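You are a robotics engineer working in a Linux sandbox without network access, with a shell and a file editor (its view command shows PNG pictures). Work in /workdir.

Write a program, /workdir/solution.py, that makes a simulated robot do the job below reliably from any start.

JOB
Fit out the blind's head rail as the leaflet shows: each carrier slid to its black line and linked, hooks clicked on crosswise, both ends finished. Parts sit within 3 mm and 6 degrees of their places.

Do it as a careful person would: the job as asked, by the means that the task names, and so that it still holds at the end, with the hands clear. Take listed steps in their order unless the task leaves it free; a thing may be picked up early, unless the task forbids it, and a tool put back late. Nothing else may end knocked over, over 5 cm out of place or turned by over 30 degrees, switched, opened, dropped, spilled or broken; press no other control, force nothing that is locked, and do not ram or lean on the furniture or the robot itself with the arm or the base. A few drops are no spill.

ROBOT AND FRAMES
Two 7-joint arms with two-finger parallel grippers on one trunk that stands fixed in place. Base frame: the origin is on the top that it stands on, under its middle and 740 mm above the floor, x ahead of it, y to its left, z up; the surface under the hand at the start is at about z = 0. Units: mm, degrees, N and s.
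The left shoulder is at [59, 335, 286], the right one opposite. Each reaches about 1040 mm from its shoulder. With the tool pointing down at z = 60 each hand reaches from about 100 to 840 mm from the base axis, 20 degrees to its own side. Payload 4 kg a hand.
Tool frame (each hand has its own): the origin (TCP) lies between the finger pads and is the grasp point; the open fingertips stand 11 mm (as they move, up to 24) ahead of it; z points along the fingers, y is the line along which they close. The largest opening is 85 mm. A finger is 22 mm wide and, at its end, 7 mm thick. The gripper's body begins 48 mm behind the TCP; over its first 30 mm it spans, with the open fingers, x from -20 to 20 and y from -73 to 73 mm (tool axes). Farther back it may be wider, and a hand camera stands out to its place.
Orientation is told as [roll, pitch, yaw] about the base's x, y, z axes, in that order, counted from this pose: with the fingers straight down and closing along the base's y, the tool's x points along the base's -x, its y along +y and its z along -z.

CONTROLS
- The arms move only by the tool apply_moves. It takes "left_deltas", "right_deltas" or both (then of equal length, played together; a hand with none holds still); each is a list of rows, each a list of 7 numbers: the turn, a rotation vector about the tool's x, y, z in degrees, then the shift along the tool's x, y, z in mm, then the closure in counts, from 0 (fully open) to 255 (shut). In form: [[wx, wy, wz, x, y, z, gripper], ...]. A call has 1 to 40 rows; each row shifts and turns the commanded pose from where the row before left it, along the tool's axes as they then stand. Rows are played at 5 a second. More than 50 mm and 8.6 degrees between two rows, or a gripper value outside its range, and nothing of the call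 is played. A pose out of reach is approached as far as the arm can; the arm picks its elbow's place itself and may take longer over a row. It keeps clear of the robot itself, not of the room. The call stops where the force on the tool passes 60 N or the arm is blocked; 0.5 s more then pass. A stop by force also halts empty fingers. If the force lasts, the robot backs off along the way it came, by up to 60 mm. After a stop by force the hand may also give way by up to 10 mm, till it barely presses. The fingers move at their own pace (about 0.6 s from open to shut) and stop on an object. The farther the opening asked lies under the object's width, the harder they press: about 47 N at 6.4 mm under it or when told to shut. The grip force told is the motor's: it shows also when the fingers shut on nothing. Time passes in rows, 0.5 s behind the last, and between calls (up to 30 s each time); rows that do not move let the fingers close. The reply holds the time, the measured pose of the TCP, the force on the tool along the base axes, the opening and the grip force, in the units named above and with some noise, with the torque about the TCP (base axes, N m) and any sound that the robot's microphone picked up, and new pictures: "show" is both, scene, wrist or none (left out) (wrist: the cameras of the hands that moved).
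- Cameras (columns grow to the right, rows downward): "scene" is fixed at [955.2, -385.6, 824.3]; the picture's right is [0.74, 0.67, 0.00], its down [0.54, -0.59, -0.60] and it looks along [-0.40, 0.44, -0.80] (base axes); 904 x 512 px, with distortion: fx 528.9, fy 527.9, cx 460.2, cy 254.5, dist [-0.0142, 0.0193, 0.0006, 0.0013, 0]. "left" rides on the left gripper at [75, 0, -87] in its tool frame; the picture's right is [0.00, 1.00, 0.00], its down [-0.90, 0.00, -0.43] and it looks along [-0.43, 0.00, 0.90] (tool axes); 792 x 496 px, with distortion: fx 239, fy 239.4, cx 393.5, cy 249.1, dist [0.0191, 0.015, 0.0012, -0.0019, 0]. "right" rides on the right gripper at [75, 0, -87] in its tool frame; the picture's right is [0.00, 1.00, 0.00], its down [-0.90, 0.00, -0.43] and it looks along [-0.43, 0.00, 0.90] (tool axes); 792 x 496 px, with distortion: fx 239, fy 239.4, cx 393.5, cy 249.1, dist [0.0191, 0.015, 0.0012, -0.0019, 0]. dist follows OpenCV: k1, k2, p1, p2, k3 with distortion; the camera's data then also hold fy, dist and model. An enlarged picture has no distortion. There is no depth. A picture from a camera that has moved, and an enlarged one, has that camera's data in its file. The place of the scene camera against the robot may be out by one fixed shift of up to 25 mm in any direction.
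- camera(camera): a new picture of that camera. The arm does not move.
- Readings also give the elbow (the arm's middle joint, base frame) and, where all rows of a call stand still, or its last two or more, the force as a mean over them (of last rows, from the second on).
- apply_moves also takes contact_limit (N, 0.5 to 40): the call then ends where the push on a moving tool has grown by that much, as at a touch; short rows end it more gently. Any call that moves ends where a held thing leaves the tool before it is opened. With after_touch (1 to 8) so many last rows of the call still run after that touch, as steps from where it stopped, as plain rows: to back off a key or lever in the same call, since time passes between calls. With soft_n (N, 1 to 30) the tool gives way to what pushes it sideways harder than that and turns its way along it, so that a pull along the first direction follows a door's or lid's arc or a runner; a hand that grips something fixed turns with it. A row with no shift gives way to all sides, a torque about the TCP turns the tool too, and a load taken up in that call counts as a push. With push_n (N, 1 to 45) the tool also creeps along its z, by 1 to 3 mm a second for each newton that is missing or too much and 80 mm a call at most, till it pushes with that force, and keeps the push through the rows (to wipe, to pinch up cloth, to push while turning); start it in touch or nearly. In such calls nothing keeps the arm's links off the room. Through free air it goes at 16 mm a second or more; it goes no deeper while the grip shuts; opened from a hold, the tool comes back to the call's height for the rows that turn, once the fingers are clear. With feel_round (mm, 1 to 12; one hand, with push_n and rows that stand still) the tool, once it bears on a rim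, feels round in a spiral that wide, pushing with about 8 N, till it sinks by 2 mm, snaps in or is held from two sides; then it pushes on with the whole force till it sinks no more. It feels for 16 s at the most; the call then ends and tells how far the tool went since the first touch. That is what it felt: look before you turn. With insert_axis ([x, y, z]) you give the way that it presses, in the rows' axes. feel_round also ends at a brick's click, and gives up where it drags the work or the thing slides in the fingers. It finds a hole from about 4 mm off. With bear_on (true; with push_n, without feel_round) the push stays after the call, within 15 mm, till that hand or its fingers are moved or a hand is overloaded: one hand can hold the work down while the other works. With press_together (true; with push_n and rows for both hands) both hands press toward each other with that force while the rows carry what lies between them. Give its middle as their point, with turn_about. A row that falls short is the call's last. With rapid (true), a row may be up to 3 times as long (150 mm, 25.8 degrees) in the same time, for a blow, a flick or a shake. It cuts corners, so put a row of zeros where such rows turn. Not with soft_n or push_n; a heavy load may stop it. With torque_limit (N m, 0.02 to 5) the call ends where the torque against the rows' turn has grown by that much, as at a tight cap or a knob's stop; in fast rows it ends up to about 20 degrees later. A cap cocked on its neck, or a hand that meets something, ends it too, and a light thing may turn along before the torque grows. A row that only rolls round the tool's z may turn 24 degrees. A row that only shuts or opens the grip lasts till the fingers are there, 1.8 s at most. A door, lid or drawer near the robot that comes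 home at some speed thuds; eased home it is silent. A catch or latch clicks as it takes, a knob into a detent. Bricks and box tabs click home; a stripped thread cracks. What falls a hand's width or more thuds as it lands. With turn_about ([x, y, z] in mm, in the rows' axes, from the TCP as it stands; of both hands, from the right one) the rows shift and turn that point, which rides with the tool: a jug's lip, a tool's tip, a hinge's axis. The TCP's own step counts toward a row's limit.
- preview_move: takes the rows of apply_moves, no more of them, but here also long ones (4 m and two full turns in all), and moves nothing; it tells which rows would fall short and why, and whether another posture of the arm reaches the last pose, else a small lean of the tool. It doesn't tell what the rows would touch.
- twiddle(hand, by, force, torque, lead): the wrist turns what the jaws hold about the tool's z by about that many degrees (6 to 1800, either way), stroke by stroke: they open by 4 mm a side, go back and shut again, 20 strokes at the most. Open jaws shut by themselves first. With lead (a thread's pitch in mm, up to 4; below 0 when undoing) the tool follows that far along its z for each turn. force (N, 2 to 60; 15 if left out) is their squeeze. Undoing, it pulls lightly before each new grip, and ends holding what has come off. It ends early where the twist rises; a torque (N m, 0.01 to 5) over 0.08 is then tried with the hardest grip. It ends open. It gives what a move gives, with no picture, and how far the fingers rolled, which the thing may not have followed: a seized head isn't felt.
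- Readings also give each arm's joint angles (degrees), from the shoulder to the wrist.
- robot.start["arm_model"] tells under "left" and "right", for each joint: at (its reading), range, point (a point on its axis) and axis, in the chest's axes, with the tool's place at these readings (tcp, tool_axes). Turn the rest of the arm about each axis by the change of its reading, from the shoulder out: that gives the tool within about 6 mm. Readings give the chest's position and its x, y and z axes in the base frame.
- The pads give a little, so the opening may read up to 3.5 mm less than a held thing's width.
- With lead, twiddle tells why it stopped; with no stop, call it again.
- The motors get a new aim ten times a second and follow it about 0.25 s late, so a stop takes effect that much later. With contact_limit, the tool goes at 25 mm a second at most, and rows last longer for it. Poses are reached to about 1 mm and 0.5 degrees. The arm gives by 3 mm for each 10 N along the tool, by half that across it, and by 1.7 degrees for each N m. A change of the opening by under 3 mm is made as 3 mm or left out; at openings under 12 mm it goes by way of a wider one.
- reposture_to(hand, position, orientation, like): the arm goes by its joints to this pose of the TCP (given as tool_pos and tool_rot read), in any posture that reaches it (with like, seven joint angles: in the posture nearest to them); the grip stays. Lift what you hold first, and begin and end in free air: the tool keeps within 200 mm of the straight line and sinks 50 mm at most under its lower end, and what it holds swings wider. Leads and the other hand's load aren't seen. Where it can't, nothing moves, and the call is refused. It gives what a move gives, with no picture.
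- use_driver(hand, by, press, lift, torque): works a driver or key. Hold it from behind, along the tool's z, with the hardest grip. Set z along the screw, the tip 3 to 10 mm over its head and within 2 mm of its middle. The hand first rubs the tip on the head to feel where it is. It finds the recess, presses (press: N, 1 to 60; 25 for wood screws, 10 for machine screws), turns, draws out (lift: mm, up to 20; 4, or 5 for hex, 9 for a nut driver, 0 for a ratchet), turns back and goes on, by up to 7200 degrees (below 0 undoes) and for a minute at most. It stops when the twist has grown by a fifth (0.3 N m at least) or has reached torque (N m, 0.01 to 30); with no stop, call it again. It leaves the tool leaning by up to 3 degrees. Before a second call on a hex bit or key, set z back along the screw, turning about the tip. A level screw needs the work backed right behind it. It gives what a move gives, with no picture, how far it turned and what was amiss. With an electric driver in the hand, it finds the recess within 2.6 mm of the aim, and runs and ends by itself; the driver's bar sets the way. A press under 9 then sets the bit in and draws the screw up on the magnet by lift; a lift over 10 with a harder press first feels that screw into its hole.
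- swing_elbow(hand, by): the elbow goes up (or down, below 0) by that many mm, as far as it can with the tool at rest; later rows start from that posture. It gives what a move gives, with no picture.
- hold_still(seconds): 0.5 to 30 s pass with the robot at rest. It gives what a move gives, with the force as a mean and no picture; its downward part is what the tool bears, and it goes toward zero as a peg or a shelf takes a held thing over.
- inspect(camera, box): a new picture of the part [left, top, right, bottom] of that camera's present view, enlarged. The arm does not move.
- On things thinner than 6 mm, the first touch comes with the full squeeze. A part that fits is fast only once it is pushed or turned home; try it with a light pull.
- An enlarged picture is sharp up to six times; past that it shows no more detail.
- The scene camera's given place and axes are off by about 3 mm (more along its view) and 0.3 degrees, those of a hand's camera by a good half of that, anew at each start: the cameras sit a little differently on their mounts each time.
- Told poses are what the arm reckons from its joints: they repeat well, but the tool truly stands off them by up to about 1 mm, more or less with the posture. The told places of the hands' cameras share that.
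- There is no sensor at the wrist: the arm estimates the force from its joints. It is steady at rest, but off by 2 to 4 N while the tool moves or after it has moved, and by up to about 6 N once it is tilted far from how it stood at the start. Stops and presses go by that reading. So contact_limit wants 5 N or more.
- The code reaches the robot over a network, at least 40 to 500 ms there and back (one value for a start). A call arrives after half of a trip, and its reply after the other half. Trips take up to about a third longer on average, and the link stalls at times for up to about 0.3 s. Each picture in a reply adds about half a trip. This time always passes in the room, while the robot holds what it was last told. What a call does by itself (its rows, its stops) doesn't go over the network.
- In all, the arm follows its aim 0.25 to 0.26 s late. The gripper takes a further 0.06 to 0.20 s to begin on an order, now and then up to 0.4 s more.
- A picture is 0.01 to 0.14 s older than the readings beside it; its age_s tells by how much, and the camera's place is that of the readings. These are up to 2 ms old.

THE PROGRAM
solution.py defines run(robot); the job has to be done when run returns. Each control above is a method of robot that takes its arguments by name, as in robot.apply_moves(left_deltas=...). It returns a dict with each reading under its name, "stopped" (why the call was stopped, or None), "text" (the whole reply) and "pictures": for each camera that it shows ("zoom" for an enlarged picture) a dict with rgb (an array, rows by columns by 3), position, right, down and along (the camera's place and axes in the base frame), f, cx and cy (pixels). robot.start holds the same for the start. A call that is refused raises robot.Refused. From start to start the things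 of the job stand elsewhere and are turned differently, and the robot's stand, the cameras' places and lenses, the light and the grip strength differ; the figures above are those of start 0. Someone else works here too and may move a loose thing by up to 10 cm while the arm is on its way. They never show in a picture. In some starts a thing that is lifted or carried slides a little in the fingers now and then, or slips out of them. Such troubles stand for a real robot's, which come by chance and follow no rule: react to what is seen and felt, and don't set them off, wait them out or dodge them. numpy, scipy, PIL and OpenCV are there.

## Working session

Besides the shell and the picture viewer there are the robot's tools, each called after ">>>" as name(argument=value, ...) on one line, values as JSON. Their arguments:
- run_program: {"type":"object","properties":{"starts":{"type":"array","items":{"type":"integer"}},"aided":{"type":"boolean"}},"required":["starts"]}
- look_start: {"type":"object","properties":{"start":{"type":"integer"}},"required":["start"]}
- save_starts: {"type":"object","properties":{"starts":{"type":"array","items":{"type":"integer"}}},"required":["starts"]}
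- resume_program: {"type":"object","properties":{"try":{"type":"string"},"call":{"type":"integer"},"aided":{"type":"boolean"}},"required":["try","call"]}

Start 0 reads:
clock: 0.0
left_tool_pos: [474.5, 264.8, 261.2]
left_tool_rot: [0.0, 0.0, 0.0]
left_contact_force: [0.0, 0.0, 0.0]
left_moment: [0.0, 0.0, 0.0]
left_width: 85.1
left_finger_force: 0.1
left_joint angles: [-10.6, 19.9, -26.6, 93.3, 9.4, 69.0, 162.0]
left_elbow: [197.1, 362.0, 682.2]
right_tool_pos: [428.9, -165.7, 343.5]
right_tool_rot: [0.0, 0.0, 0.1]
right_contact_force: [0.0, 0.0, 0.0]
right_moment: [0.0, 0.0, 0.0]
right_width: 85.1
right_finger_force: 0.2
right_joint angles: [-8.7, 17.7, -45.0, 84.1, 12.5, 83.3, 143.7]
right_elbow: [181.1, -355.9, 688.2]
chest position: [-0.2, 0.1, 286.1]
chest axes: [[1.0, 0.0, 0.0], [0.0, 1.0, 0.0], [0.0, 0.0, 1.0]]
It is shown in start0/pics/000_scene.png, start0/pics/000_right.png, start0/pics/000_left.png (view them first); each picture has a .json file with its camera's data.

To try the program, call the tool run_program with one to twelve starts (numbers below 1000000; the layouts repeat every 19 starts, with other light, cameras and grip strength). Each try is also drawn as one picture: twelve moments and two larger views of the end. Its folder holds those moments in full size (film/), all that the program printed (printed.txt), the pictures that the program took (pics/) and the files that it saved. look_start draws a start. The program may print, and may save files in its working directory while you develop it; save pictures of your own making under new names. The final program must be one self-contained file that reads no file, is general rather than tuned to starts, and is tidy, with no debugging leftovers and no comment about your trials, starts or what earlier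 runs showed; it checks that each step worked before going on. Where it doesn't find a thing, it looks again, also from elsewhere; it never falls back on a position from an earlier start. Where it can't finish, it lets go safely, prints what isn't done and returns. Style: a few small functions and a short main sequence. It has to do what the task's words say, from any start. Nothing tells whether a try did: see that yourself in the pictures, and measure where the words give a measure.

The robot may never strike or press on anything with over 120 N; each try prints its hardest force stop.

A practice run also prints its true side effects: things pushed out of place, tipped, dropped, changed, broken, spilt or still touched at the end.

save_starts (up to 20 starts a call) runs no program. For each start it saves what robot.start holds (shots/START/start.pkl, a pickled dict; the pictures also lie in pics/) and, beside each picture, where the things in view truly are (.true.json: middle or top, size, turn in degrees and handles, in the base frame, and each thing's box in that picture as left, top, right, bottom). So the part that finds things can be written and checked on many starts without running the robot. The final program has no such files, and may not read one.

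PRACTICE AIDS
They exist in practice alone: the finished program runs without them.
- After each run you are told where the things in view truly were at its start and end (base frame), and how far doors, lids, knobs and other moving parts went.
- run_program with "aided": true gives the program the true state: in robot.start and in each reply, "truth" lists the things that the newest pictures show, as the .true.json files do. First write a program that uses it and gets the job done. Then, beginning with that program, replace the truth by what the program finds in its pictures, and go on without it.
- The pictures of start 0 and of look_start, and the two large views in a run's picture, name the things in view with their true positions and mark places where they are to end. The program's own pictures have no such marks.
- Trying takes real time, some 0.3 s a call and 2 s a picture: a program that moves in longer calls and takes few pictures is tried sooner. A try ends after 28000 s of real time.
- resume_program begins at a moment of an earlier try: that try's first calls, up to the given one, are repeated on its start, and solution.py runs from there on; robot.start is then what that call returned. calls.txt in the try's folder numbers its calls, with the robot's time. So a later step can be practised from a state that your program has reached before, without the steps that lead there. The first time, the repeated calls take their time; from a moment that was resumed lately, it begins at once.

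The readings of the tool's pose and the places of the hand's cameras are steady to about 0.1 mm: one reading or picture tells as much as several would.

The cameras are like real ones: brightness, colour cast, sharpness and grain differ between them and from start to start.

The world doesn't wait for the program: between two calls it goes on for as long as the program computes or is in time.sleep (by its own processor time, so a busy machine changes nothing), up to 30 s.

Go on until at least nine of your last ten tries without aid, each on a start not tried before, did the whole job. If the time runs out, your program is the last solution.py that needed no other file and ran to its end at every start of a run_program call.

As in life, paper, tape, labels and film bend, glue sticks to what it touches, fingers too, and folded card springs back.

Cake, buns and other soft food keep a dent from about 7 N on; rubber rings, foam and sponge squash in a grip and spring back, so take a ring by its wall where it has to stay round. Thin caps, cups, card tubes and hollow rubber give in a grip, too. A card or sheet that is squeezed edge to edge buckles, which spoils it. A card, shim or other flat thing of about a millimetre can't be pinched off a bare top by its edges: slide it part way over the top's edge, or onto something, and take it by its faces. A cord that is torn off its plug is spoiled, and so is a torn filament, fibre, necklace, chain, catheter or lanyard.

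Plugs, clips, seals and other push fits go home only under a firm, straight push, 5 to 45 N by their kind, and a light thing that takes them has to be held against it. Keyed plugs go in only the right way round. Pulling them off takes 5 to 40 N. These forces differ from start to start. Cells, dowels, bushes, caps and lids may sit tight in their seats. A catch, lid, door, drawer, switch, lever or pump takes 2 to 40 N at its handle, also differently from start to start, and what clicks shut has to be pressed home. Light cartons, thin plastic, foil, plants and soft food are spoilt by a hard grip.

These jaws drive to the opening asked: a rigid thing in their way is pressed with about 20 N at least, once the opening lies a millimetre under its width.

```bash
cd /workdir; ls -laR . | head -50; cat start0/pics/*.json; nproc; free -g; python3 --version
```

```text
.:
total 16
drwxr-xr-x  4 agent agent 4096 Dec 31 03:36 .
drwxr-xr-x 22 root  root  4096 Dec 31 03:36 ..
drwxr-xr-x  2 agent agent 4096 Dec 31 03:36 pics
drwxr-xr-x  3 agent agent 4096 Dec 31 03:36 start0

./pics:
total 8
drwxr-xr-x 2 agent agent 4096 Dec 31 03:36 .
drwxr-xr-x 4 agent agent 4096 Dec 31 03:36 ..

./start0:
total 12
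drwxr-xr-x 3 agent agent 4096 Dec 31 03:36 .
drwxr-xr-x 4 agent agent 4096 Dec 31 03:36 ..
drwxr-xr-x 2 agent agent 4096 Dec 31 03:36 pics

./start0/pics:
total 1836
drwxr-xr-x 2 agent agent   4096 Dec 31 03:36 .
drwxr-xr-x 3 agent agent   4096 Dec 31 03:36 ..
-rw-r--r-- 1 agent agent    271 Jan  1  1970 000_left.json
-rw-r--r-- 1 agent agent 528888 Jan  1  1970 000_left.png
-rw-r--r-- 1 agent agent    271 Jan  1  1970 000_right.json
-rw-r--r-- 1 agent agent 602861 Jan  1  1970 000_right.png
-rw-r--r-- 1 agent agent    273 Jan  1  1970 000_scene.json
-rw-r--r-- 1 agent agent 718903 Jan  1  1970 000_scene.png
{"position": [398.7, 264.5, 349.6], "right": [0.0006, 1.0, -0.0004], "down": [0.9031, -0.0004, 0.4294], "along": [0.4294, -0.0006, -0.9031], "f": 239.0, "cx": 393.5, "cy": 249.1, "fy": 239.4, "dist": [0.0191, 0.015, 0.0012, -0.0019, 0], "model": "radial", "age_s": 0.063}{"position": [354.4, -166.0, 430.9], "right": [0.0007, 1.0, 0.0003], "down": [0.9027, -0.0008, 0.4301], "along": [0.4301, -0.0001, -0.9027], "f": 239.0, "cx": 393.5, "cy": 249.1, "fy": 239.4, "dist": [0.0191, 0.015, 0.0012, -0.0019, 0], "model": "radial", "age_s": 0.072}{"position": [955.2, -385.6, 824.3], "right": [0.7392, 0.6735, 0.0], "down": [0.5383, -0.5907, -0.6011], "along": [-0.4049, 0.4443, -0.7992], "f": 528.9, "cx": 460.2, "cy": 254.5, "fy": 527.9, "dist": [-0.0142, 0.0193, 0.0006, 0.0013, 0], "model": "radial", "age_s": 0.078}2
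               total        used        free      shared  buff/cache   available
Mem:               3           0           3           0           0           3
Swap:              0           0           0
Python 3.13.15
```

View /workdir/start0/pics/000_scene.png

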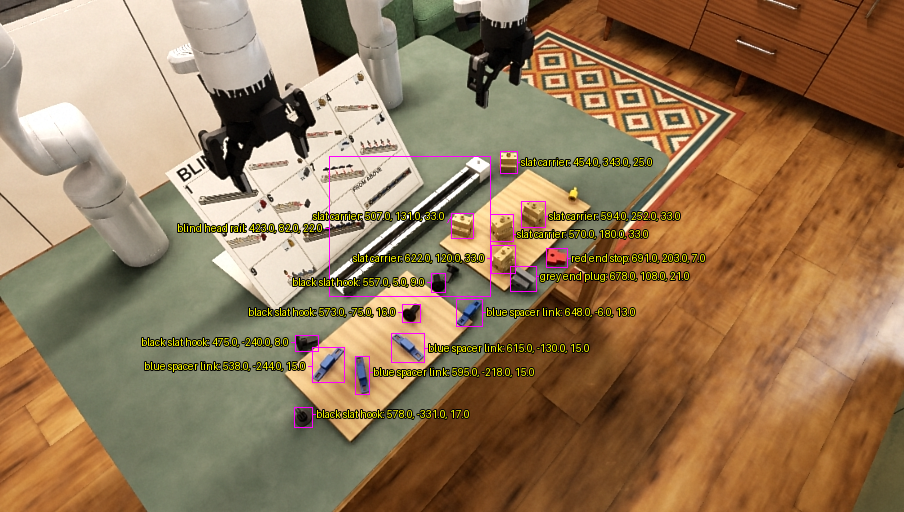

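View /workdir/start0/pics/000_right.png

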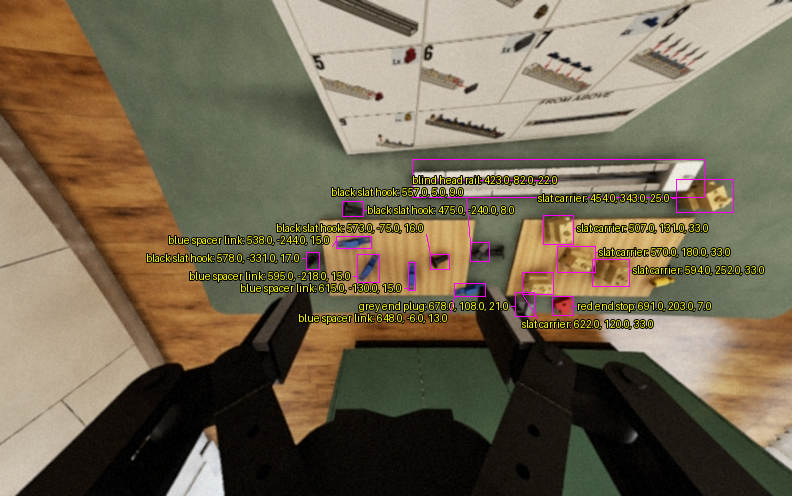

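View /workdir/start0/pics/000_left.png

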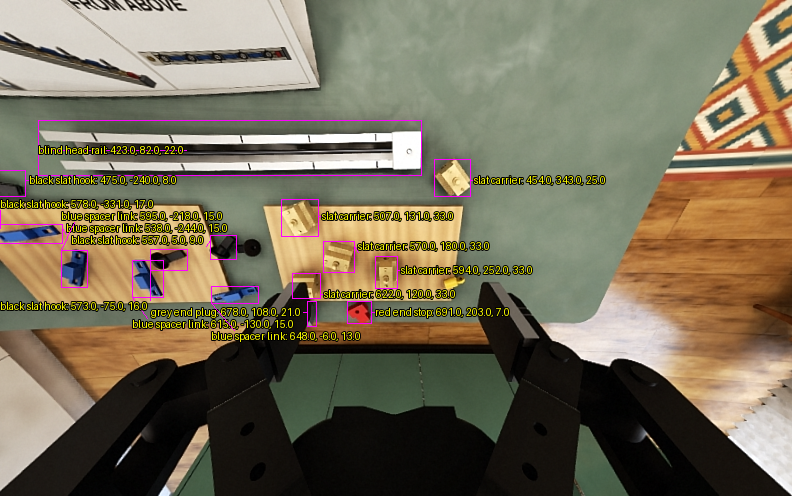

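>>> save_starts(starts=[0,1,2,3,4,5,6,7,8,9,10,11,12,13,14,15,16,17,18])

```text
shots/0: start.pkl, pics/000_scene.true.json, pics/000_right.true.json, pics/000_left.true.json
shots/1: start.pkl, pics/000_scene.true.json, pics/000_right.true.json, pics/000_left.true.json
shots/2: start.pkl, pics/000_scene.true.json, pics/000_right.true.json, pics/000_left.true.json
shots/3: start.pkl, pics/000_scene.true.json, pics/000_right.true.json, pics/000_left.true.json
shots/4: start.pkl, pics/000_scene.true.json, pics/000_right.true.json, pics/000_left.true.json
shots/5: start.pkl, pics/000_scene.true.json, pics/000_right.true.json, pics/000_left.true.json
shots/6: start.pkl, pics/000_scene.true.json, pics/000_right.true.json, pics/000_left.true.json
shots/7: start.pkl, pics/000_scene.true.json, pics/000_right.true.json, pics/000_left.true.json
shots/8: start.pkl, pics/000_scene.true.json, pics/000_right.true.json, pics/000_left.true.json
shots/9: start.pkl, pics/000_scene.true.json, pics/000_right.true.json, pics/000_left.true.json
shots/10: start.pkl, pics/000_scene.true.json, pics/000_right.true.json, pics/000_left.true.json
shots/11: start.pkl, pics/000_scene.true.json, pics/000_right.true.json, pics/000_left.true.json
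shots/12: start.pkl, pics/000_scene.true.json, pics/000_right.true.json, pics/000_left.true.json
shots/13: start.pkl, pics/000_scene.true.json, pics/000_right.true.json, pics/000_left.true.json
shots/14: start.pkl, pics/000_scene.true.json, pics/000_right.true.json, pics/000_left.true.json
shots/15: start.pkl, pics/000_scene.true.json, pics/000_right.true.json, pics/000_left.true.json
shots/16: start.pkl, pics/000_scene.true.json, pics/000_right.true.json, pics/000_left.true.json
shots/17: start.pkl, pics/000_scene.true.json, pics/000_right.true.json, pics/000_left.true.json
shots/18: start.pkl, pics/000_scene.true.json, pics/000_right.true.json, pics/000_left.true.json
```

```bash
cd /workdir; ls -R shots | head -40; cat shots/0/pics/*scene*.true.json; pip list 2>/dev/null
```

```text
shots:
0
1
10
11
12
13
14
15
16
17
18
2
3
4
5
6
7
8
9

shots/0:
pics
start.pkl

shots/0/pics:
000_left.json
000_left.png
000_left.true.json
000_right.json
000_right.png
000_right.true.json
000_scene.json
000_scene.png
000_scene.true.json

shots/1:
pics
start.pkl

{"time_s": 0.0, "things": [{"name": "blind head rail", "centre": [423.0, 82.0, 22.0], "size": [430.0, 42.0, 44.0], "yaw": -89.0, "tilt": 0, "foot_top_z": [0.0, 44.0], "box": [329, 156, 490, 296]}, {"name": "slat carrier", "centre": [507.0, 131.0, 33.0], "size": [36.0, 33.0, 49.0], "yaw": -160.0, "tilt": 0, "foot_top_z": [8.0, 57.0], "box": [451, 213, 473, 238]}, {"name": "slat carrier", "centre": [594.0, 252.0, 33.0], "size": [36.0, 33.0, 49.0], "yaw": -179.0, "tilt": 0, "foot_top_z": [8.0, 57.0], "box": [521, 201, 545, 227]}, {"name": "slat carrier", "centre": [570.0, 180.0, 33.0], "size": [36.0, 33.0, 49.0], "yaw": 73.0, "tilt": 0, "foot_top_z": [8.0, 57.0], "box": [490, 214, 513, 241]}, {"name": "slat carrier", "centre": [454.0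, 343.0, 25.0], "size": [36.0, 33.0, 49.0], "yaw": -139.0, "tilt": 0, "foot_top_z": [0.0, 49.0], "box": [500, 151, 517, 173]}, {"name": "slat carrier", "centre": [622.0, 120.0, 33.0], "size": [36.0, 33.0, 49.0], "yaw": 90.0, "tilt": 0, "foot_top_z": [8.0, 57.0], "box": [491, 245, 515, 273]}, {"name": "red end stop", "centre": [691.0, 203.0, 7.0], "size": [14.0, 33.0, 36.0], "yaw": 84.0, "tilt": 90, "foot_top_z": [0.0, 14.0], "box": [546, 248, 567, 267]}, {"name": "grey end plug", "centre": [678.0, 108.0, 21.0], "size": [24.0, 42.0, 32.0], "yaw": 99.0, "tilt": 16, "foot_top_z": [-1.0, 42.0], "box": [510, 266, 536, 291]}, {"name": "blue spacer link", "centre": [538.0, -244.0, 15.0], "size": [67.0, 13.0, 14.0], "yaw": 100.0, "tilt": 0, "foot_top_z": [8.0, 22.0], "box": [312, 347, 344, 382]}, {"name": "blue spacer link", "centre": [595.0, -218.0, 15.0], "size": [67.0, 13.0, 14.0], "yaw": 148.0, "tilt": 0, "foot_top_z": [8.0, 22.0], "box": [355, 356, 369, 394]}, {"name": "blue spacer link", "centre": [615.0, -130.0, 15.0], "size": [67.0, 13.0, 14.0], "yaw": 180.0, "tilt": 0, "foot_top_z": [8.0, 22.0], "box": [391, 333, 424, 362]}, {"name": "blue spacer link", "centre": [648.0, -6.0, 13.0], "size": [67.0, 13.0, 14.0], "yaw": -81.0, "tilt": 11, "foot_top_z": [0.0, 27.0], "box": [456, 299, 482, 326]}, {"name": "black slat hook", "centre": [578.0, -331.0, 17.0], "size": [27.0, 27.0, 33.0], "yaw": -95.0, "tilt": 0, "foot_top_z": [0.0, 33.0], "box": [294, 407, 312, 427]}, {"name": "black slat hook", "centre": [475.0, -240.0, 8.0], "size": [27.0, 27.0, 33.0], "yaw": 72.0, "tilt": 109, "foot_top_z": [-10.0, 27.0], "box": [295, 335, 318, 351]}, {"name": "black slat hook", "centre": [573.0, -75.0, 16.0], "size": [27.0, 27.0, 33.0], "yaw": 106.0, "tilt": 109, "foot_top_z": [-2.0, 35.0],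 "box": [402, 304, 420, 322]}, {"name": "black slat hook", "centre": [557.0, 5.0, 9.0], "size": [27.0, 27.0, 33.0], "yaw": -173.0, "tilt": 105, "foot_top_z": [-12.0, 29.0], "box": [431, 273, 445, 292]}]}
```

```bash
cd /workdir; cat > show.py <<'E'
import json,sys
for s in sys.argv[1:]:
    seen={}
    for c in ['scene','left','right']:
        for t in json.load(open(f'shots/{s}/pics/000_{c}.true.json'))['things']:
            seen[(t['name'],tuple(t['centre']))]=t
    print('== start',s)
    for k,t in sorted(seen.items()):
        print('  ',t['name'].ljust(20),t['centre'],t['size'],'yaw',t['yaw'],'tilt',t['tilt'],t['foot_top_z'],{k:v for k,v in t.items() if k not in('name','centre','size','yaw','tilt','foot_top_z','box')} or '')
E
python3 show.py 0 1 2 3 4 5; python3 -c "
import pickle
s=pickle.load(open('shots/0/start.pkl','rb'))
for k,v in s.items():
    if k!='pictures': print(k, v)
for k,v in s['pictures'].items(): print(k,{a:(b if a!='rgb' else b.shape) for a,b in v.items()})
import numpy,scipy,cv2,PIL; print(numpy.__version__,scipy.__version__,cv2.__version__,PIL.__version__)
"; python3 -c "import matplotlib" ; python3 -c "import torch"; python3 -c "import sklearn"; python3 -c "import numba"; which gcc g++ cc
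```

```text
== start 0
   black slat hook      [475.0, -240.0, 8.0] [27.0, 27.0, 33.0] yaw 72.0 tilt 109 [-10.0, 27.0] 
   black slat hook      [557.0, 5.0, 9.0] [27.0, 27.0, 33.0] yaw -173.0 tilt 105 [-12.0, 29.0] 
   black slat hook      [573.0, -75.0, 16.0] [27.0, 27.0, 33.0] yaw 106.0 tilt 109 [-2.0, 35.0] 
   black slat hook      [578.0, -331.0, 17.0] [27.0, 27.0, 33.0] yaw -95.0 tilt 0 [0.0, 33.0] 
   blind head rail      [423.0, 82.0, 22.0] [430.0, 42.0, 44.0] yaw -89.0 tilt 0 [0.0, 44.0] 
   blue spacer link     [538.0, -244.0, 15.0] [67.0, 13.0, 14.0] yaw 100.0 tilt 0 [8.0, 22.0] 
   blue spacer link     [595.0, -218.0, 15.0] [67.0, 13.0, 14.0] yaw 148.0 tilt 0 [8.0, 22.0] 
   blue spacer link     [615.0, -130.0, 15.0] [67.0, 13.0, 14.0] yaw 180.0 tilt 0 [8.0, 22.0] 
   blue spacer link     [648.0, -6.0, 13.0] [67.0, 13.0, 14.0] yaw -81.0 tilt 11 [0.0, 27.0] 
   grey end plug        [678.0, 108.0, 21.0] [24.0, 42.0, 32.0] yaw 99.0 tilt 16 [-1.0, 42.0] 
   red end stop         [691.0, 203.0, 7.0] [14.0, 33.0, 36.0] yaw 84.0 tilt 90 [0.0, 14.0] 
   slat carrier         [454.0, 343.0, 25.0] [36.0, 33.0, 49.0] yaw -139.0 tilt 0 [0.0, 49.0] 
   slat carrier         [507.0, 131.0, 33.0] [36.0, 33.0, 49.0] yaw -160.0 tilt 0 [8.0, 57.0] 
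   slat carrier         [570.0, 180.0, 33.0] [36.0, 33.0, 49.0] yaw 73.0 tilt 0 [8.0, 57.0] 
   slat carrier         [594.0, 252.0, 33.0] [36.0, 33.0, 49.0] yaw -179.0 tilt 0 [8.0, 57.0] 
   slat carrier         [622.0, 120.0, 33.0] [36.0, 33.0, 49.0] yaw 90.0 tilt 0 [8.0, 57.0] 
== start 1
   black slat hook      [394.0, -234.0, 8.0] [27.0, 27.0, 33.0] yaw 98.0 tilt 109 [-10.0, 27.0] 
   black slat hook      [479.0, -207.0, 8.0] [27.0, 27.0, 33.0] yaw 52.0 tilt 109 [-10.0, 27.0] 
   black slat hook      [493.0, -110.0, 13.0] [27.0, 27.0, 33.0] yaw 119.0 tilt 88 [-5.0, 31.0] 
   black slat hook      [532.0, -161.0, 16.0] [27.0, 27.0, 33.0] yaw 118.0 tilt 109 [-2.0, 35.0] 
   blind head rail      [420.0, 30.0, 22.0] [430.0, 42.0, 44.0] yaw 90.0 tilt 0 [0.0, 44.0] 
   blue spacer link     [579.0, -244.0, 15.0] [67.0, 13.0, 14.0] yaw -78.0 tilt 0 [8.0, 22.0] 
   blue spacer link     [585.0, -108.0, 15.0] [67.0, 13.0, 14.0] yaw -107.0 tilt 0 [8.0, 22.0] 
   blue spacer link     [615.0, -300.0, 15.0] [67.0, 13.0, 14.0] yaw -90.0 tilt 0 [8.0, 22.0] 
   blue spacer link     [669.0, -198.0, 14.0] [67.0, 13.0, 14.0] yaw -167.0 tilt 12 [0.0, 28.0] 
   grey end plug        [611.0, 114.0, 24.0] [24.0, 42.0, 32.0] yaw -6.0 tilt 0 [8.0, 40.0] 
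   red end stop         [559.0, 132.0, 26.0] [14.0, 33.0, 36.0] yaw -108.0 tilt 0 [8.0, 44.0] 
   slat carrier         [478.0, 165.0, 29.0] [36.0, 33.0, 49.0] yaw -139.0 tilt 11 [0.0, 57.0] 
   slat carrier         [510.0, 336.0, 33.0] [36.0, 33.0, 49.0] yaw -171.0 tilt 0 [8.0, 57.0] 
   slat carrier         [615.0, 245.0, 33.0] [36.0, 33.0, 49.0] yaw -38.0 tilt 0 [8.0, 57.0] 
   slat carrier         [673.0, 315.0, 33.0] [36.0, 33.0, 49.0] yaw 172.0 tilt 0 [8.0, 57.0] 
   slat carrier         [681.0, 92.0, 30.0] [36.0, 33.0, 49.0] yaw 64.0 tilt 16 [0.0, 59.0] 
== start 2
   black slat hook      [441.0, -303.0, 8.0] [27.0, 27.0, 33.0] yaw -144.0 tilt 109 [-10.0, 27.0] 
   black slat hook      [524.0, -112.0, 16.0] [27.0, 27.0, 33.0] yaw -5.0 tilt 109 [-2.0, 35.0] 
   black slat hook      [528.0, -216.0, 25.0] [27.0, 27.0, 33.0] yaw 90.0 tilt 0 [8.0, 41.0] 
   black slat hook      [591.0, -144.0, 16.0] [27.0, 27.0, 33.0] yaw -82.0 tilt 109 [-2.0, 35.0] 
   blind head rail      [437.0, 0.0, 22.0] [430.0, 42.0, 44.0] yaw 88.0 tilt 0 [0.0, 44.0] 
   blue spacer link     [516.0, -284.0, 15.0] [67.0, 13.0, 14.0] yaw -119.0 tilt 0 [8.0, 22.0] 
   blue spacer link     [579.0, -295.0, 15.0] [67.0, 13.0, 14.0] yaw 92.0 tilt 0 [8.0, 22.0] 
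   blue spacer link     [615.0, -190.0, 15.0] [67.0, 13.0, 14.0] yaw 180.0 tilt 0 [8.0, 22.0] 
   blue spacer link     [647.0, -136.0, 15.0] [67.0, 13.0, 14.0] yaw -76.0 tilt 0 [8.0, 22.0] 
   grey end plug        [678.0, 360.0, 16.0] [24.0, 42.0, 32.0] yaw 177.0 tilt 0 [0.0, 32.0] 
   red end stop         [632.0, 229.0, 26.0] [14.0, 33.0, 36.0] yaw -155.0 tilt 0 [8.0, 44.0] 
   slat carrier         [469.0, 309.0, 28.0] [36.0, 33.0, 49.0] yaw 24.0 tilt 14 [0.0, 56.0] 
   slat carrier         [572.0, 186.0, 33.0] [36.0, 33.0, 49.0] yaw 178.0 tilt 0 [8.0, 57.0] 
   slat carrier         [598.0, 93.0, 33.0] [36.0, 33.0, 49.0] yaw 79.0 tilt 0 [8.0, 57.0] 
   slat carrier         [612.0, 335.0, 33.0] [36.0, 33.0, 49.0] yaw -157.0 tilt 0 [8.0, 57.0] 
   slat carrier         [660.0, 105.0, 33.0] [36.0, 33.0, 49.0] yaw -135.0 tilt 0 [8.0, 57.0] 
== start 3
   black slat hook      [418.0, -239.0, 8.0] [27.0, 27.0, 33.0] yaw 150.0 tilt 109 [-10.0, 27.0] 
   black slat hook      [419.0, -192.0, 8.0] [27.0, 27.0, 33.0] yaw -89.0 tilt 109 [-10.0, 27.0] 
   black slat hook      [515.0, 13.0, 16.0] [27.0, 27.0, 33.0] yaw -154.0 tilt 109 [-2.0, 35.0] 
   black slat hook      [562.0, -250.0, 15.0] [27.0, 27.0, 33.0] yaw -67.0 tilt 111 [-7.0, 37.0] 
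   blind head rail      [370.0, 80.0, 22.0] [430.0, 42.0, 44.0] yaw 90.0 tilt 0 [0.0, 44.0] 
   blue spacer link     [331.0, -183.0, 7.0] [67.0, 13.0, 14.0] yaw 60.0 tilt 0 [0.0, 14.0] 
   blue spacer link     [546.0, -158.0, 15.0] [67.0, 13.0, 14.0] yaw -163.0 tilt 0 [8.0, 22.0] 
   blue spacer link     [565.0, -80.0, 15.0] [67.0, 13.0, 14.0] yaw 180.0 tilt 0 [8.0, 22.0] 
   blue spacer link     [579.0, -16.0, 15.0] [67.0, 13.0, 14.0] yaw 121.0 tilt 0 [8.0, 22.0] 
   grey end plug        [625.0, 436.0, 12.0] [24.0, 42.0, 32.0] yaw 41.0 tilt 90 [0.0, 24.0] 
   red end stop         [644.0, 248.0, 7.0] [14.0, 33.0, 36.0] yaw -162.0 tilt 90 [0.0, 14.0] 
   slat carrier         [402.0, 347.0, 25.0] [36.0, 33.0, 49.0] yaw -135.0 tilt 0 [0.0, 49.0] 
   slat carrier         [419.0, 186.0, 25.0] [36.0, 33.0, 49.0] yaw 84.0 tilt 0 [0.0, 49.0] 
   slat carrier         [486.0, 428.0, 30.0] [36.0, 33.0, 49.0] yaw -150.0 tilt 16 [0.0, 60.0] 
   slat carrier         [493.0, 326.0, 33.0] [36.0, 33.0, 49.0] yaw -85.0 tilt 0 [8.0, 57.0] 
   slat carrier         [604.0, 162.0, 33.0] [36.0, 33.0, 49.0] yaw 169.0 tilt 0 [8.0, 57.0] 
== start 4
   black slat hook      [413.0, -276.0, 10.0] [27.0, 27.0, 33.0] yaw -162.0 tilt 104 [-7.0, 27.0] 
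   black slat hook      [418.0, -216.0, 8.0] [27.0, 27.0, 33.0] yaw -147.0 tilt 109 [-10.0, 27.0] 
   black slat hook      [478.0, -160.0, 25.0] [27.0, 27.0, 33.0] yaw 90.0 tilt 0 [8.0, 41.0] 
   black slat hook      [513.0, 19.0, 8.0] [27.0, 27.0, 33.0] yaw -52.0 tilt 109 [-10.0, 27.0] 
   blind head rail      [366.0, 34.0, 22.0] [430.0, 42.0, 44.0] yaw 88.0 tilt 0 [0.0, 44.0] 
   blue spacer link     [528.0, -272.0, 15.0] [67.0, 13.0, 14.0] yaw 25.0 tilt 0 [8.0, 22.0] 
   blue spacer link     [528.0, -199.0, 15.0] [67.0, 13.0, 14.0] yaw -174.0 tilt 0 [8.0, 22.0] 
   blue spacer link     [570.0, -146.0, 15.0] [67.0, 13.0, 14.0] yaw -144.0 tilt 0 [8.0, 22.0] 
   blue spacer link     [585.0, -17.0, 15.0] [67.0, 13.0, 14.0] yaw -12.0 tilt 0 [8.0, 22.0] 
   grey end plug        [572.0, 265.0, 24.0] [24.0, 42.0, 32.0] yaw 90.0 tilt 0 [8.0, 40.0] 
   red end stop         [639.0, 284.0, 7.0] [14.0, 33.0, 36.0] yaw -105.0 tilt 90 [0.0, 14.0] 
   slat carrier         [332.0, 344.0, 25.0] [36.0, 33.0, 49.0] yaw -14.0 tilt 0 [0.0, 49.0] 
   slat carrier         [449.0, 247.0, 33.0] [36.0, 33.0, 49.0] yaw -88.0 tilt 0 [8.0, 57.0] 
   slat carrier         [501.0, 133.0, 33.0] [36.0, 33.0, 49.0] yaw 112.0 tilt 0 [8.0, 57.0] 
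   slat carrier         [524.0, 313.0, 33.0] [36.0, 33.0, 49.0] yaw -122.0 tilt 0 [8.0, 57.0] 
   slat carrier         [612.0, 103.0, 33.0] [36.0, 33.0, 49.0] yaw -130.0 tilt 0 [8.0, 57.0] 
== start 5
   black slat hook      [410.0, -223.0, 9.0] [27.0, 27.0, 33.0] yaw 98.0 tilt 104 [-12.0, 30.0] 
   black slat hook      [442.0, -188.0, 8.0] [27.0, 27.0, 33.0] yaw -17.0 tilt 109 [-10.0, 27.0] 
   black slat hook      [498.0, -338.0, 25.0] [27.0, 27.0, 33.0] yaw 91.0 tilt 0 [8.0, 41.0] 
   black slat hook      [508.0, -236.0, 16.0] [27.0, 27.0, 33.0] yaw -6.0 tilt 109 [-2.0, 35.0] 
   blind head rail      [370.0, -20.0, 22.0] [430.0, 42.0, 44.0] yaw 90.0 tilt 0 [0.0, 44.0] 
   blue spacer link     [361.0, -319.0, 7.0] [67.0, 13.0, 14.0] yaw -175.0 tilt 0 [0.0, 14.0] 
   blue spacer link     [555.0, -302.0, 15.0] [67.0, 13.0, 14.0] yaw 95.0 tilt 0 [8.0, 22.0] 
   blue spacer link     [562.0, -191.0, 15.0] [67.0, 13.0, 14.0] yaw -115.0 tilt 0 [8.0, 22.0] 
   blue spacer link     [565.0, -110.0, 15.0] [67.0, 13.0, 14.0] yaw -148.0 tilt 0 [8.0, 22.0] 
   grey end plug        [572.0, 215.0, 24.0] [24.0, 42.0, 32.0] yaw 90.0 tilt 0 [8.0, 40.0] 
   red end stop         [638.0, 77.0, 7.0] [14.0, 33.0, 36.0] yaw -170.0 tilt 90 [0.0, 14.0] 
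   slat carrier         [452.0, 227.0, 33.0] [36.0, 33.0, 49.0] yaw 23.0 tilt 0 [8.0, 57.0] 
   slat carrier         [482.0, 310.0, 33.0] [36.0, 33.0, 49.0] yaw -136.0 tilt 0 [8.0, 57.0] 
   slat carrier         [508.0, 188.0, 33.0] [36.0, 33.0, 49.0] yaw -78.0 tilt 0 [8.0, 57.0] 
   slat carrier         [576.0, 13.0, 30.0] [36.0, 33.0, 49.0] yaw 68.0 tilt 18 [0.0, 60.0] 
   slat carrier         [635.0, 275.0, 28.0] [36.0, 33.0, 49.0] yaw 81.0 tilt 17 [0.0, 57.0] 
stopped None
text clock: 0.0
left_tool_pos: [474.5, 264.8, 261.2]
left_tool_rot: [0.0, 0.0, 0.0]
left_contact_force: [0.0, 0.0, 0.0]
left_moment: [0.0, 0.0, 0.0]
left_width: 85.1
left_finger_force: 0.1
left_joint angles: [-10.6, 19.9, -26.6, 93.3, 9.4, 69.0, 162.0]
left_elbow: [197.1, 362.0, 682.2]
right_tool_pos: [428.9, -165.7, 343.5]
right_tool_rot: [0.0, 0.0, 0.1]
right_contact_force: [0.0, 0.0, 0.0]
right_moment: [0.0, 0.0, 0.0]
right_width: 85.1
right_finger_force: 0.2
right_joint angles: [-8.7, 17.7, -45.0, 84.1, 12.5, 83.3, 143.7]
right_elbow: [181.1, -355.9, 688.2]
chest position: [-0.2, 0.1, 286.1]
chest axes: [[1.0, 0.0, 0.0], [0.0, 1.0, 0.0], [0.0, 0.0, 1.0]]
clock 0.0
left_tool_pos [474.5, 264.8, 261.2]
left_tool_rot [0.0, 0.0, 0.0]
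left_contact_force [0.0, 0.0, 0.0]
left_moment [0.0, 0.0, 0.0]
left_width 85.1
left_finger_force 0.1
left_joint angles [-10.6, 19.9, -26.6, 93.3, 9.4, 69.0, 162.0]
left_elbow [197.1, 362.0, 682.2]
right_tool_pos [428.9, -165.7, 343.5]
right_tool_rot [0.0, 0.0, 0.1]
right_contact_force [0.0, 0.0, 0.0]
right_moment [0.0, 0.0, 0.0]
right_width 85.1
right_finger_force 0.2
right_joint angles [-8.7, 17.7, -45.0, 84.1, 12.5, 83.3, 143.7]
right_elbow [181.1, -355.9, 688.2]
chest position [-0.2, 0.1, 286.1]
chest axes [[1.0, 0.0, 0.0], [0.0, 1.0, 0.0], [0.0, 0.0, 1.0]]
arm_model {'left': {'at': [-10.63, 19.94, -26.65, 93.28, 9.42, 69.02, 161.95], 'range': [[-175.0, 175.0], [-126.0, 126.0], [-175.0, 175.0], [2.0, 145.0], [-175.0, 175.0], [-117.0, 117.0], [-175.0, 175.0]], 'point': [[60.0, 330.0, -128.3], [59.0, 335.3, 0.0], [128.4, 354.8, 197.8], [197.3, 361.9, 396.5], [380.7, 295.6, 322.9], [474.7, 264.9, 284.9], [474.7, 264.7, 117.5]], 'axis': [[0.0, 0.0, -1.0], [-0.1845, 0.9828, 0.0], [0.3352, 0.0629, 0.94], [0.2494, 0.9562, -0.153], [0.8878, -0.2889, -0.3581], [0.3094, 0.9509, -0.0001], [-0.0002, -0.0001, -1.0]], 'slides': [False, False, False, False, False, False, False], 'tcp': [474.6, 264.7, -24.6], 'tool_axes': [[-1.0, -0.0005, 0.0002], [-0.0005, 1.0, -0.0001], [-0.0002, -0.0001, -1.0]]}, 'right': {'at': [-8.75, 17.7, -45.0, 84.07, 12.5, 83.35, 143.72], 'range': [[-175.0, 175.0], [-126.0, 126.0], [-175.0, 175.0], [2.0, 145.0], [-175.0, 175.0], [-117.0, 117.0], [-175.0, 175.0]], 'point': [[60.0, -330.0, -128.3], [59.2, -335.3, 0.0], [121.4, -351.3, 200.5], [181.1, -356.0, 402.3], [344.3, -228.2, 379.6], [429.0, -165.7, 367.3], [428.9, -165.5, 199.9]], 'axis': [[0.0, 0.0, 1.0], [0.1521, 0.9884, 0.0], [-0.3004, 0.0462, -0.9527], [-0.5583, 0.8013, 0.215], [-0.8002, -0.5885, 0.1154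], [-0.5925, 0.8056, 0.0], [-0.0004, -0.0003, 1.0]], 'slides': [False, False, False, False, False, False, False], 'tcp': [429.0, -165.5, 57.8], 'tool_axes': [[-1.0, -0.0009, -0.0004], [-0.0009, 1.0, 0.0003], [0.0004, 0.0003, -1.0]]}}
scene {'position': array([ 955.2, -385.6,  824.3]), 'right': array([0.7392, 0.6735, 0.    ]), 'down': array([ 0.5383, -0.5907, -0.6011]), 'along': array([-0.4049,  0.4443, -0.7992]), 'f': 528.9, 'cx': 460.2, 'cy': 254.5, 'fy': 527.9, 'dist': array([-0.0142,  0.0193,  0.0006,  0.0013,  0.    ]), 'model': 'radial', 'age_s': 0.078, 'rgb': (512, 904, 3)}
right {'position': array([ 354.4, -166. ,  430.9]), 'right': array([7.e-04, 1.e+00, 3.e-04]), 'down': array([ 9.027e-01, -8.000e-04,  4.301e-01]), 'along': array([ 4.301e-01, -1.000e-04, -9.027e-01]), 'f': 239.0, 'cx': 393.5, 'cy': 249.1, 'fy': 239.4, 'dist': array([ 0.0191,  0.015 ,  0.0012, -0.0019,  0.    ]), 'model': 'radial', 'age_s': 0.072, 'rgb': (496, 792, 3)}
left {'position': array([398.7, 264.5, 349.6]), 'right': array([ 6.e-04,  1.e+00, -4.e-04]), 'down': array([ 9.031e-01, -4.000e-04,  4.294e-01]), 'along': array([ 4.294e-01, -6.000e-04, -9.031e-01]), 'f': 239.0, 'cx': 393.5, 'cy': 249.1, 'fy': 239.4, 'dist': array([ 0.0191,  0.015 ,  0.0012, -0.0019,  0.    ]), 'model': 'radial', 'age_s': 0.063, 'rgb': (496, 792, 3)}
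2.3.5 1.16.1 4.12.0 12.3.0Traceback (most recent call last):
  File "<string>", line 1, in <module>
    import matplotlib
ModuleNotFoundError: No module named 'matplotlib'
Traceback (most recent call last):
  File "<string>", line 1, in <module>
    import torch
ModuleNotFoundError: No module named 'torch'
Traceback (most recent call last):
  File "<string>", line 1, in <module>
    import sklearn
ModuleNotFoundError: No module named 'sklearn'
Traceback (most recent call last):
  File "<string>", line 1, in <module>
    import numba
ModuleNotFoundError: No module named 'numba'
which: no gcc in (/usr/local/sbin:/usr/local/bin:/usr/sbin:/usr/bin:/sbin:/bin)
which: no g++ in (/usr/local/sbin:/usr/local/bin:/usr/sbin:/usr/bin:/sbin:/bin)
which: no cc in (/usr/local/sbin:/usr/local/bin:/usr/sbin:/usr/bin:/sbin:/bin)
```

```bash
cd /workdir; python3 -c "
from PIL import Image
W,H=904,512
for k in range(0,19,6):
    im=Image.new('RGB',(W*2,H*3))
    for i in range(6):
        if k+i<19: im.paste(Image.open(f'shots/{k+i}/pics/000_scene.png'),((i%2)*W,(i//2)*H))
    im.save(f'/tmp/m{k}.png')
"
```

```text
(no output)
```

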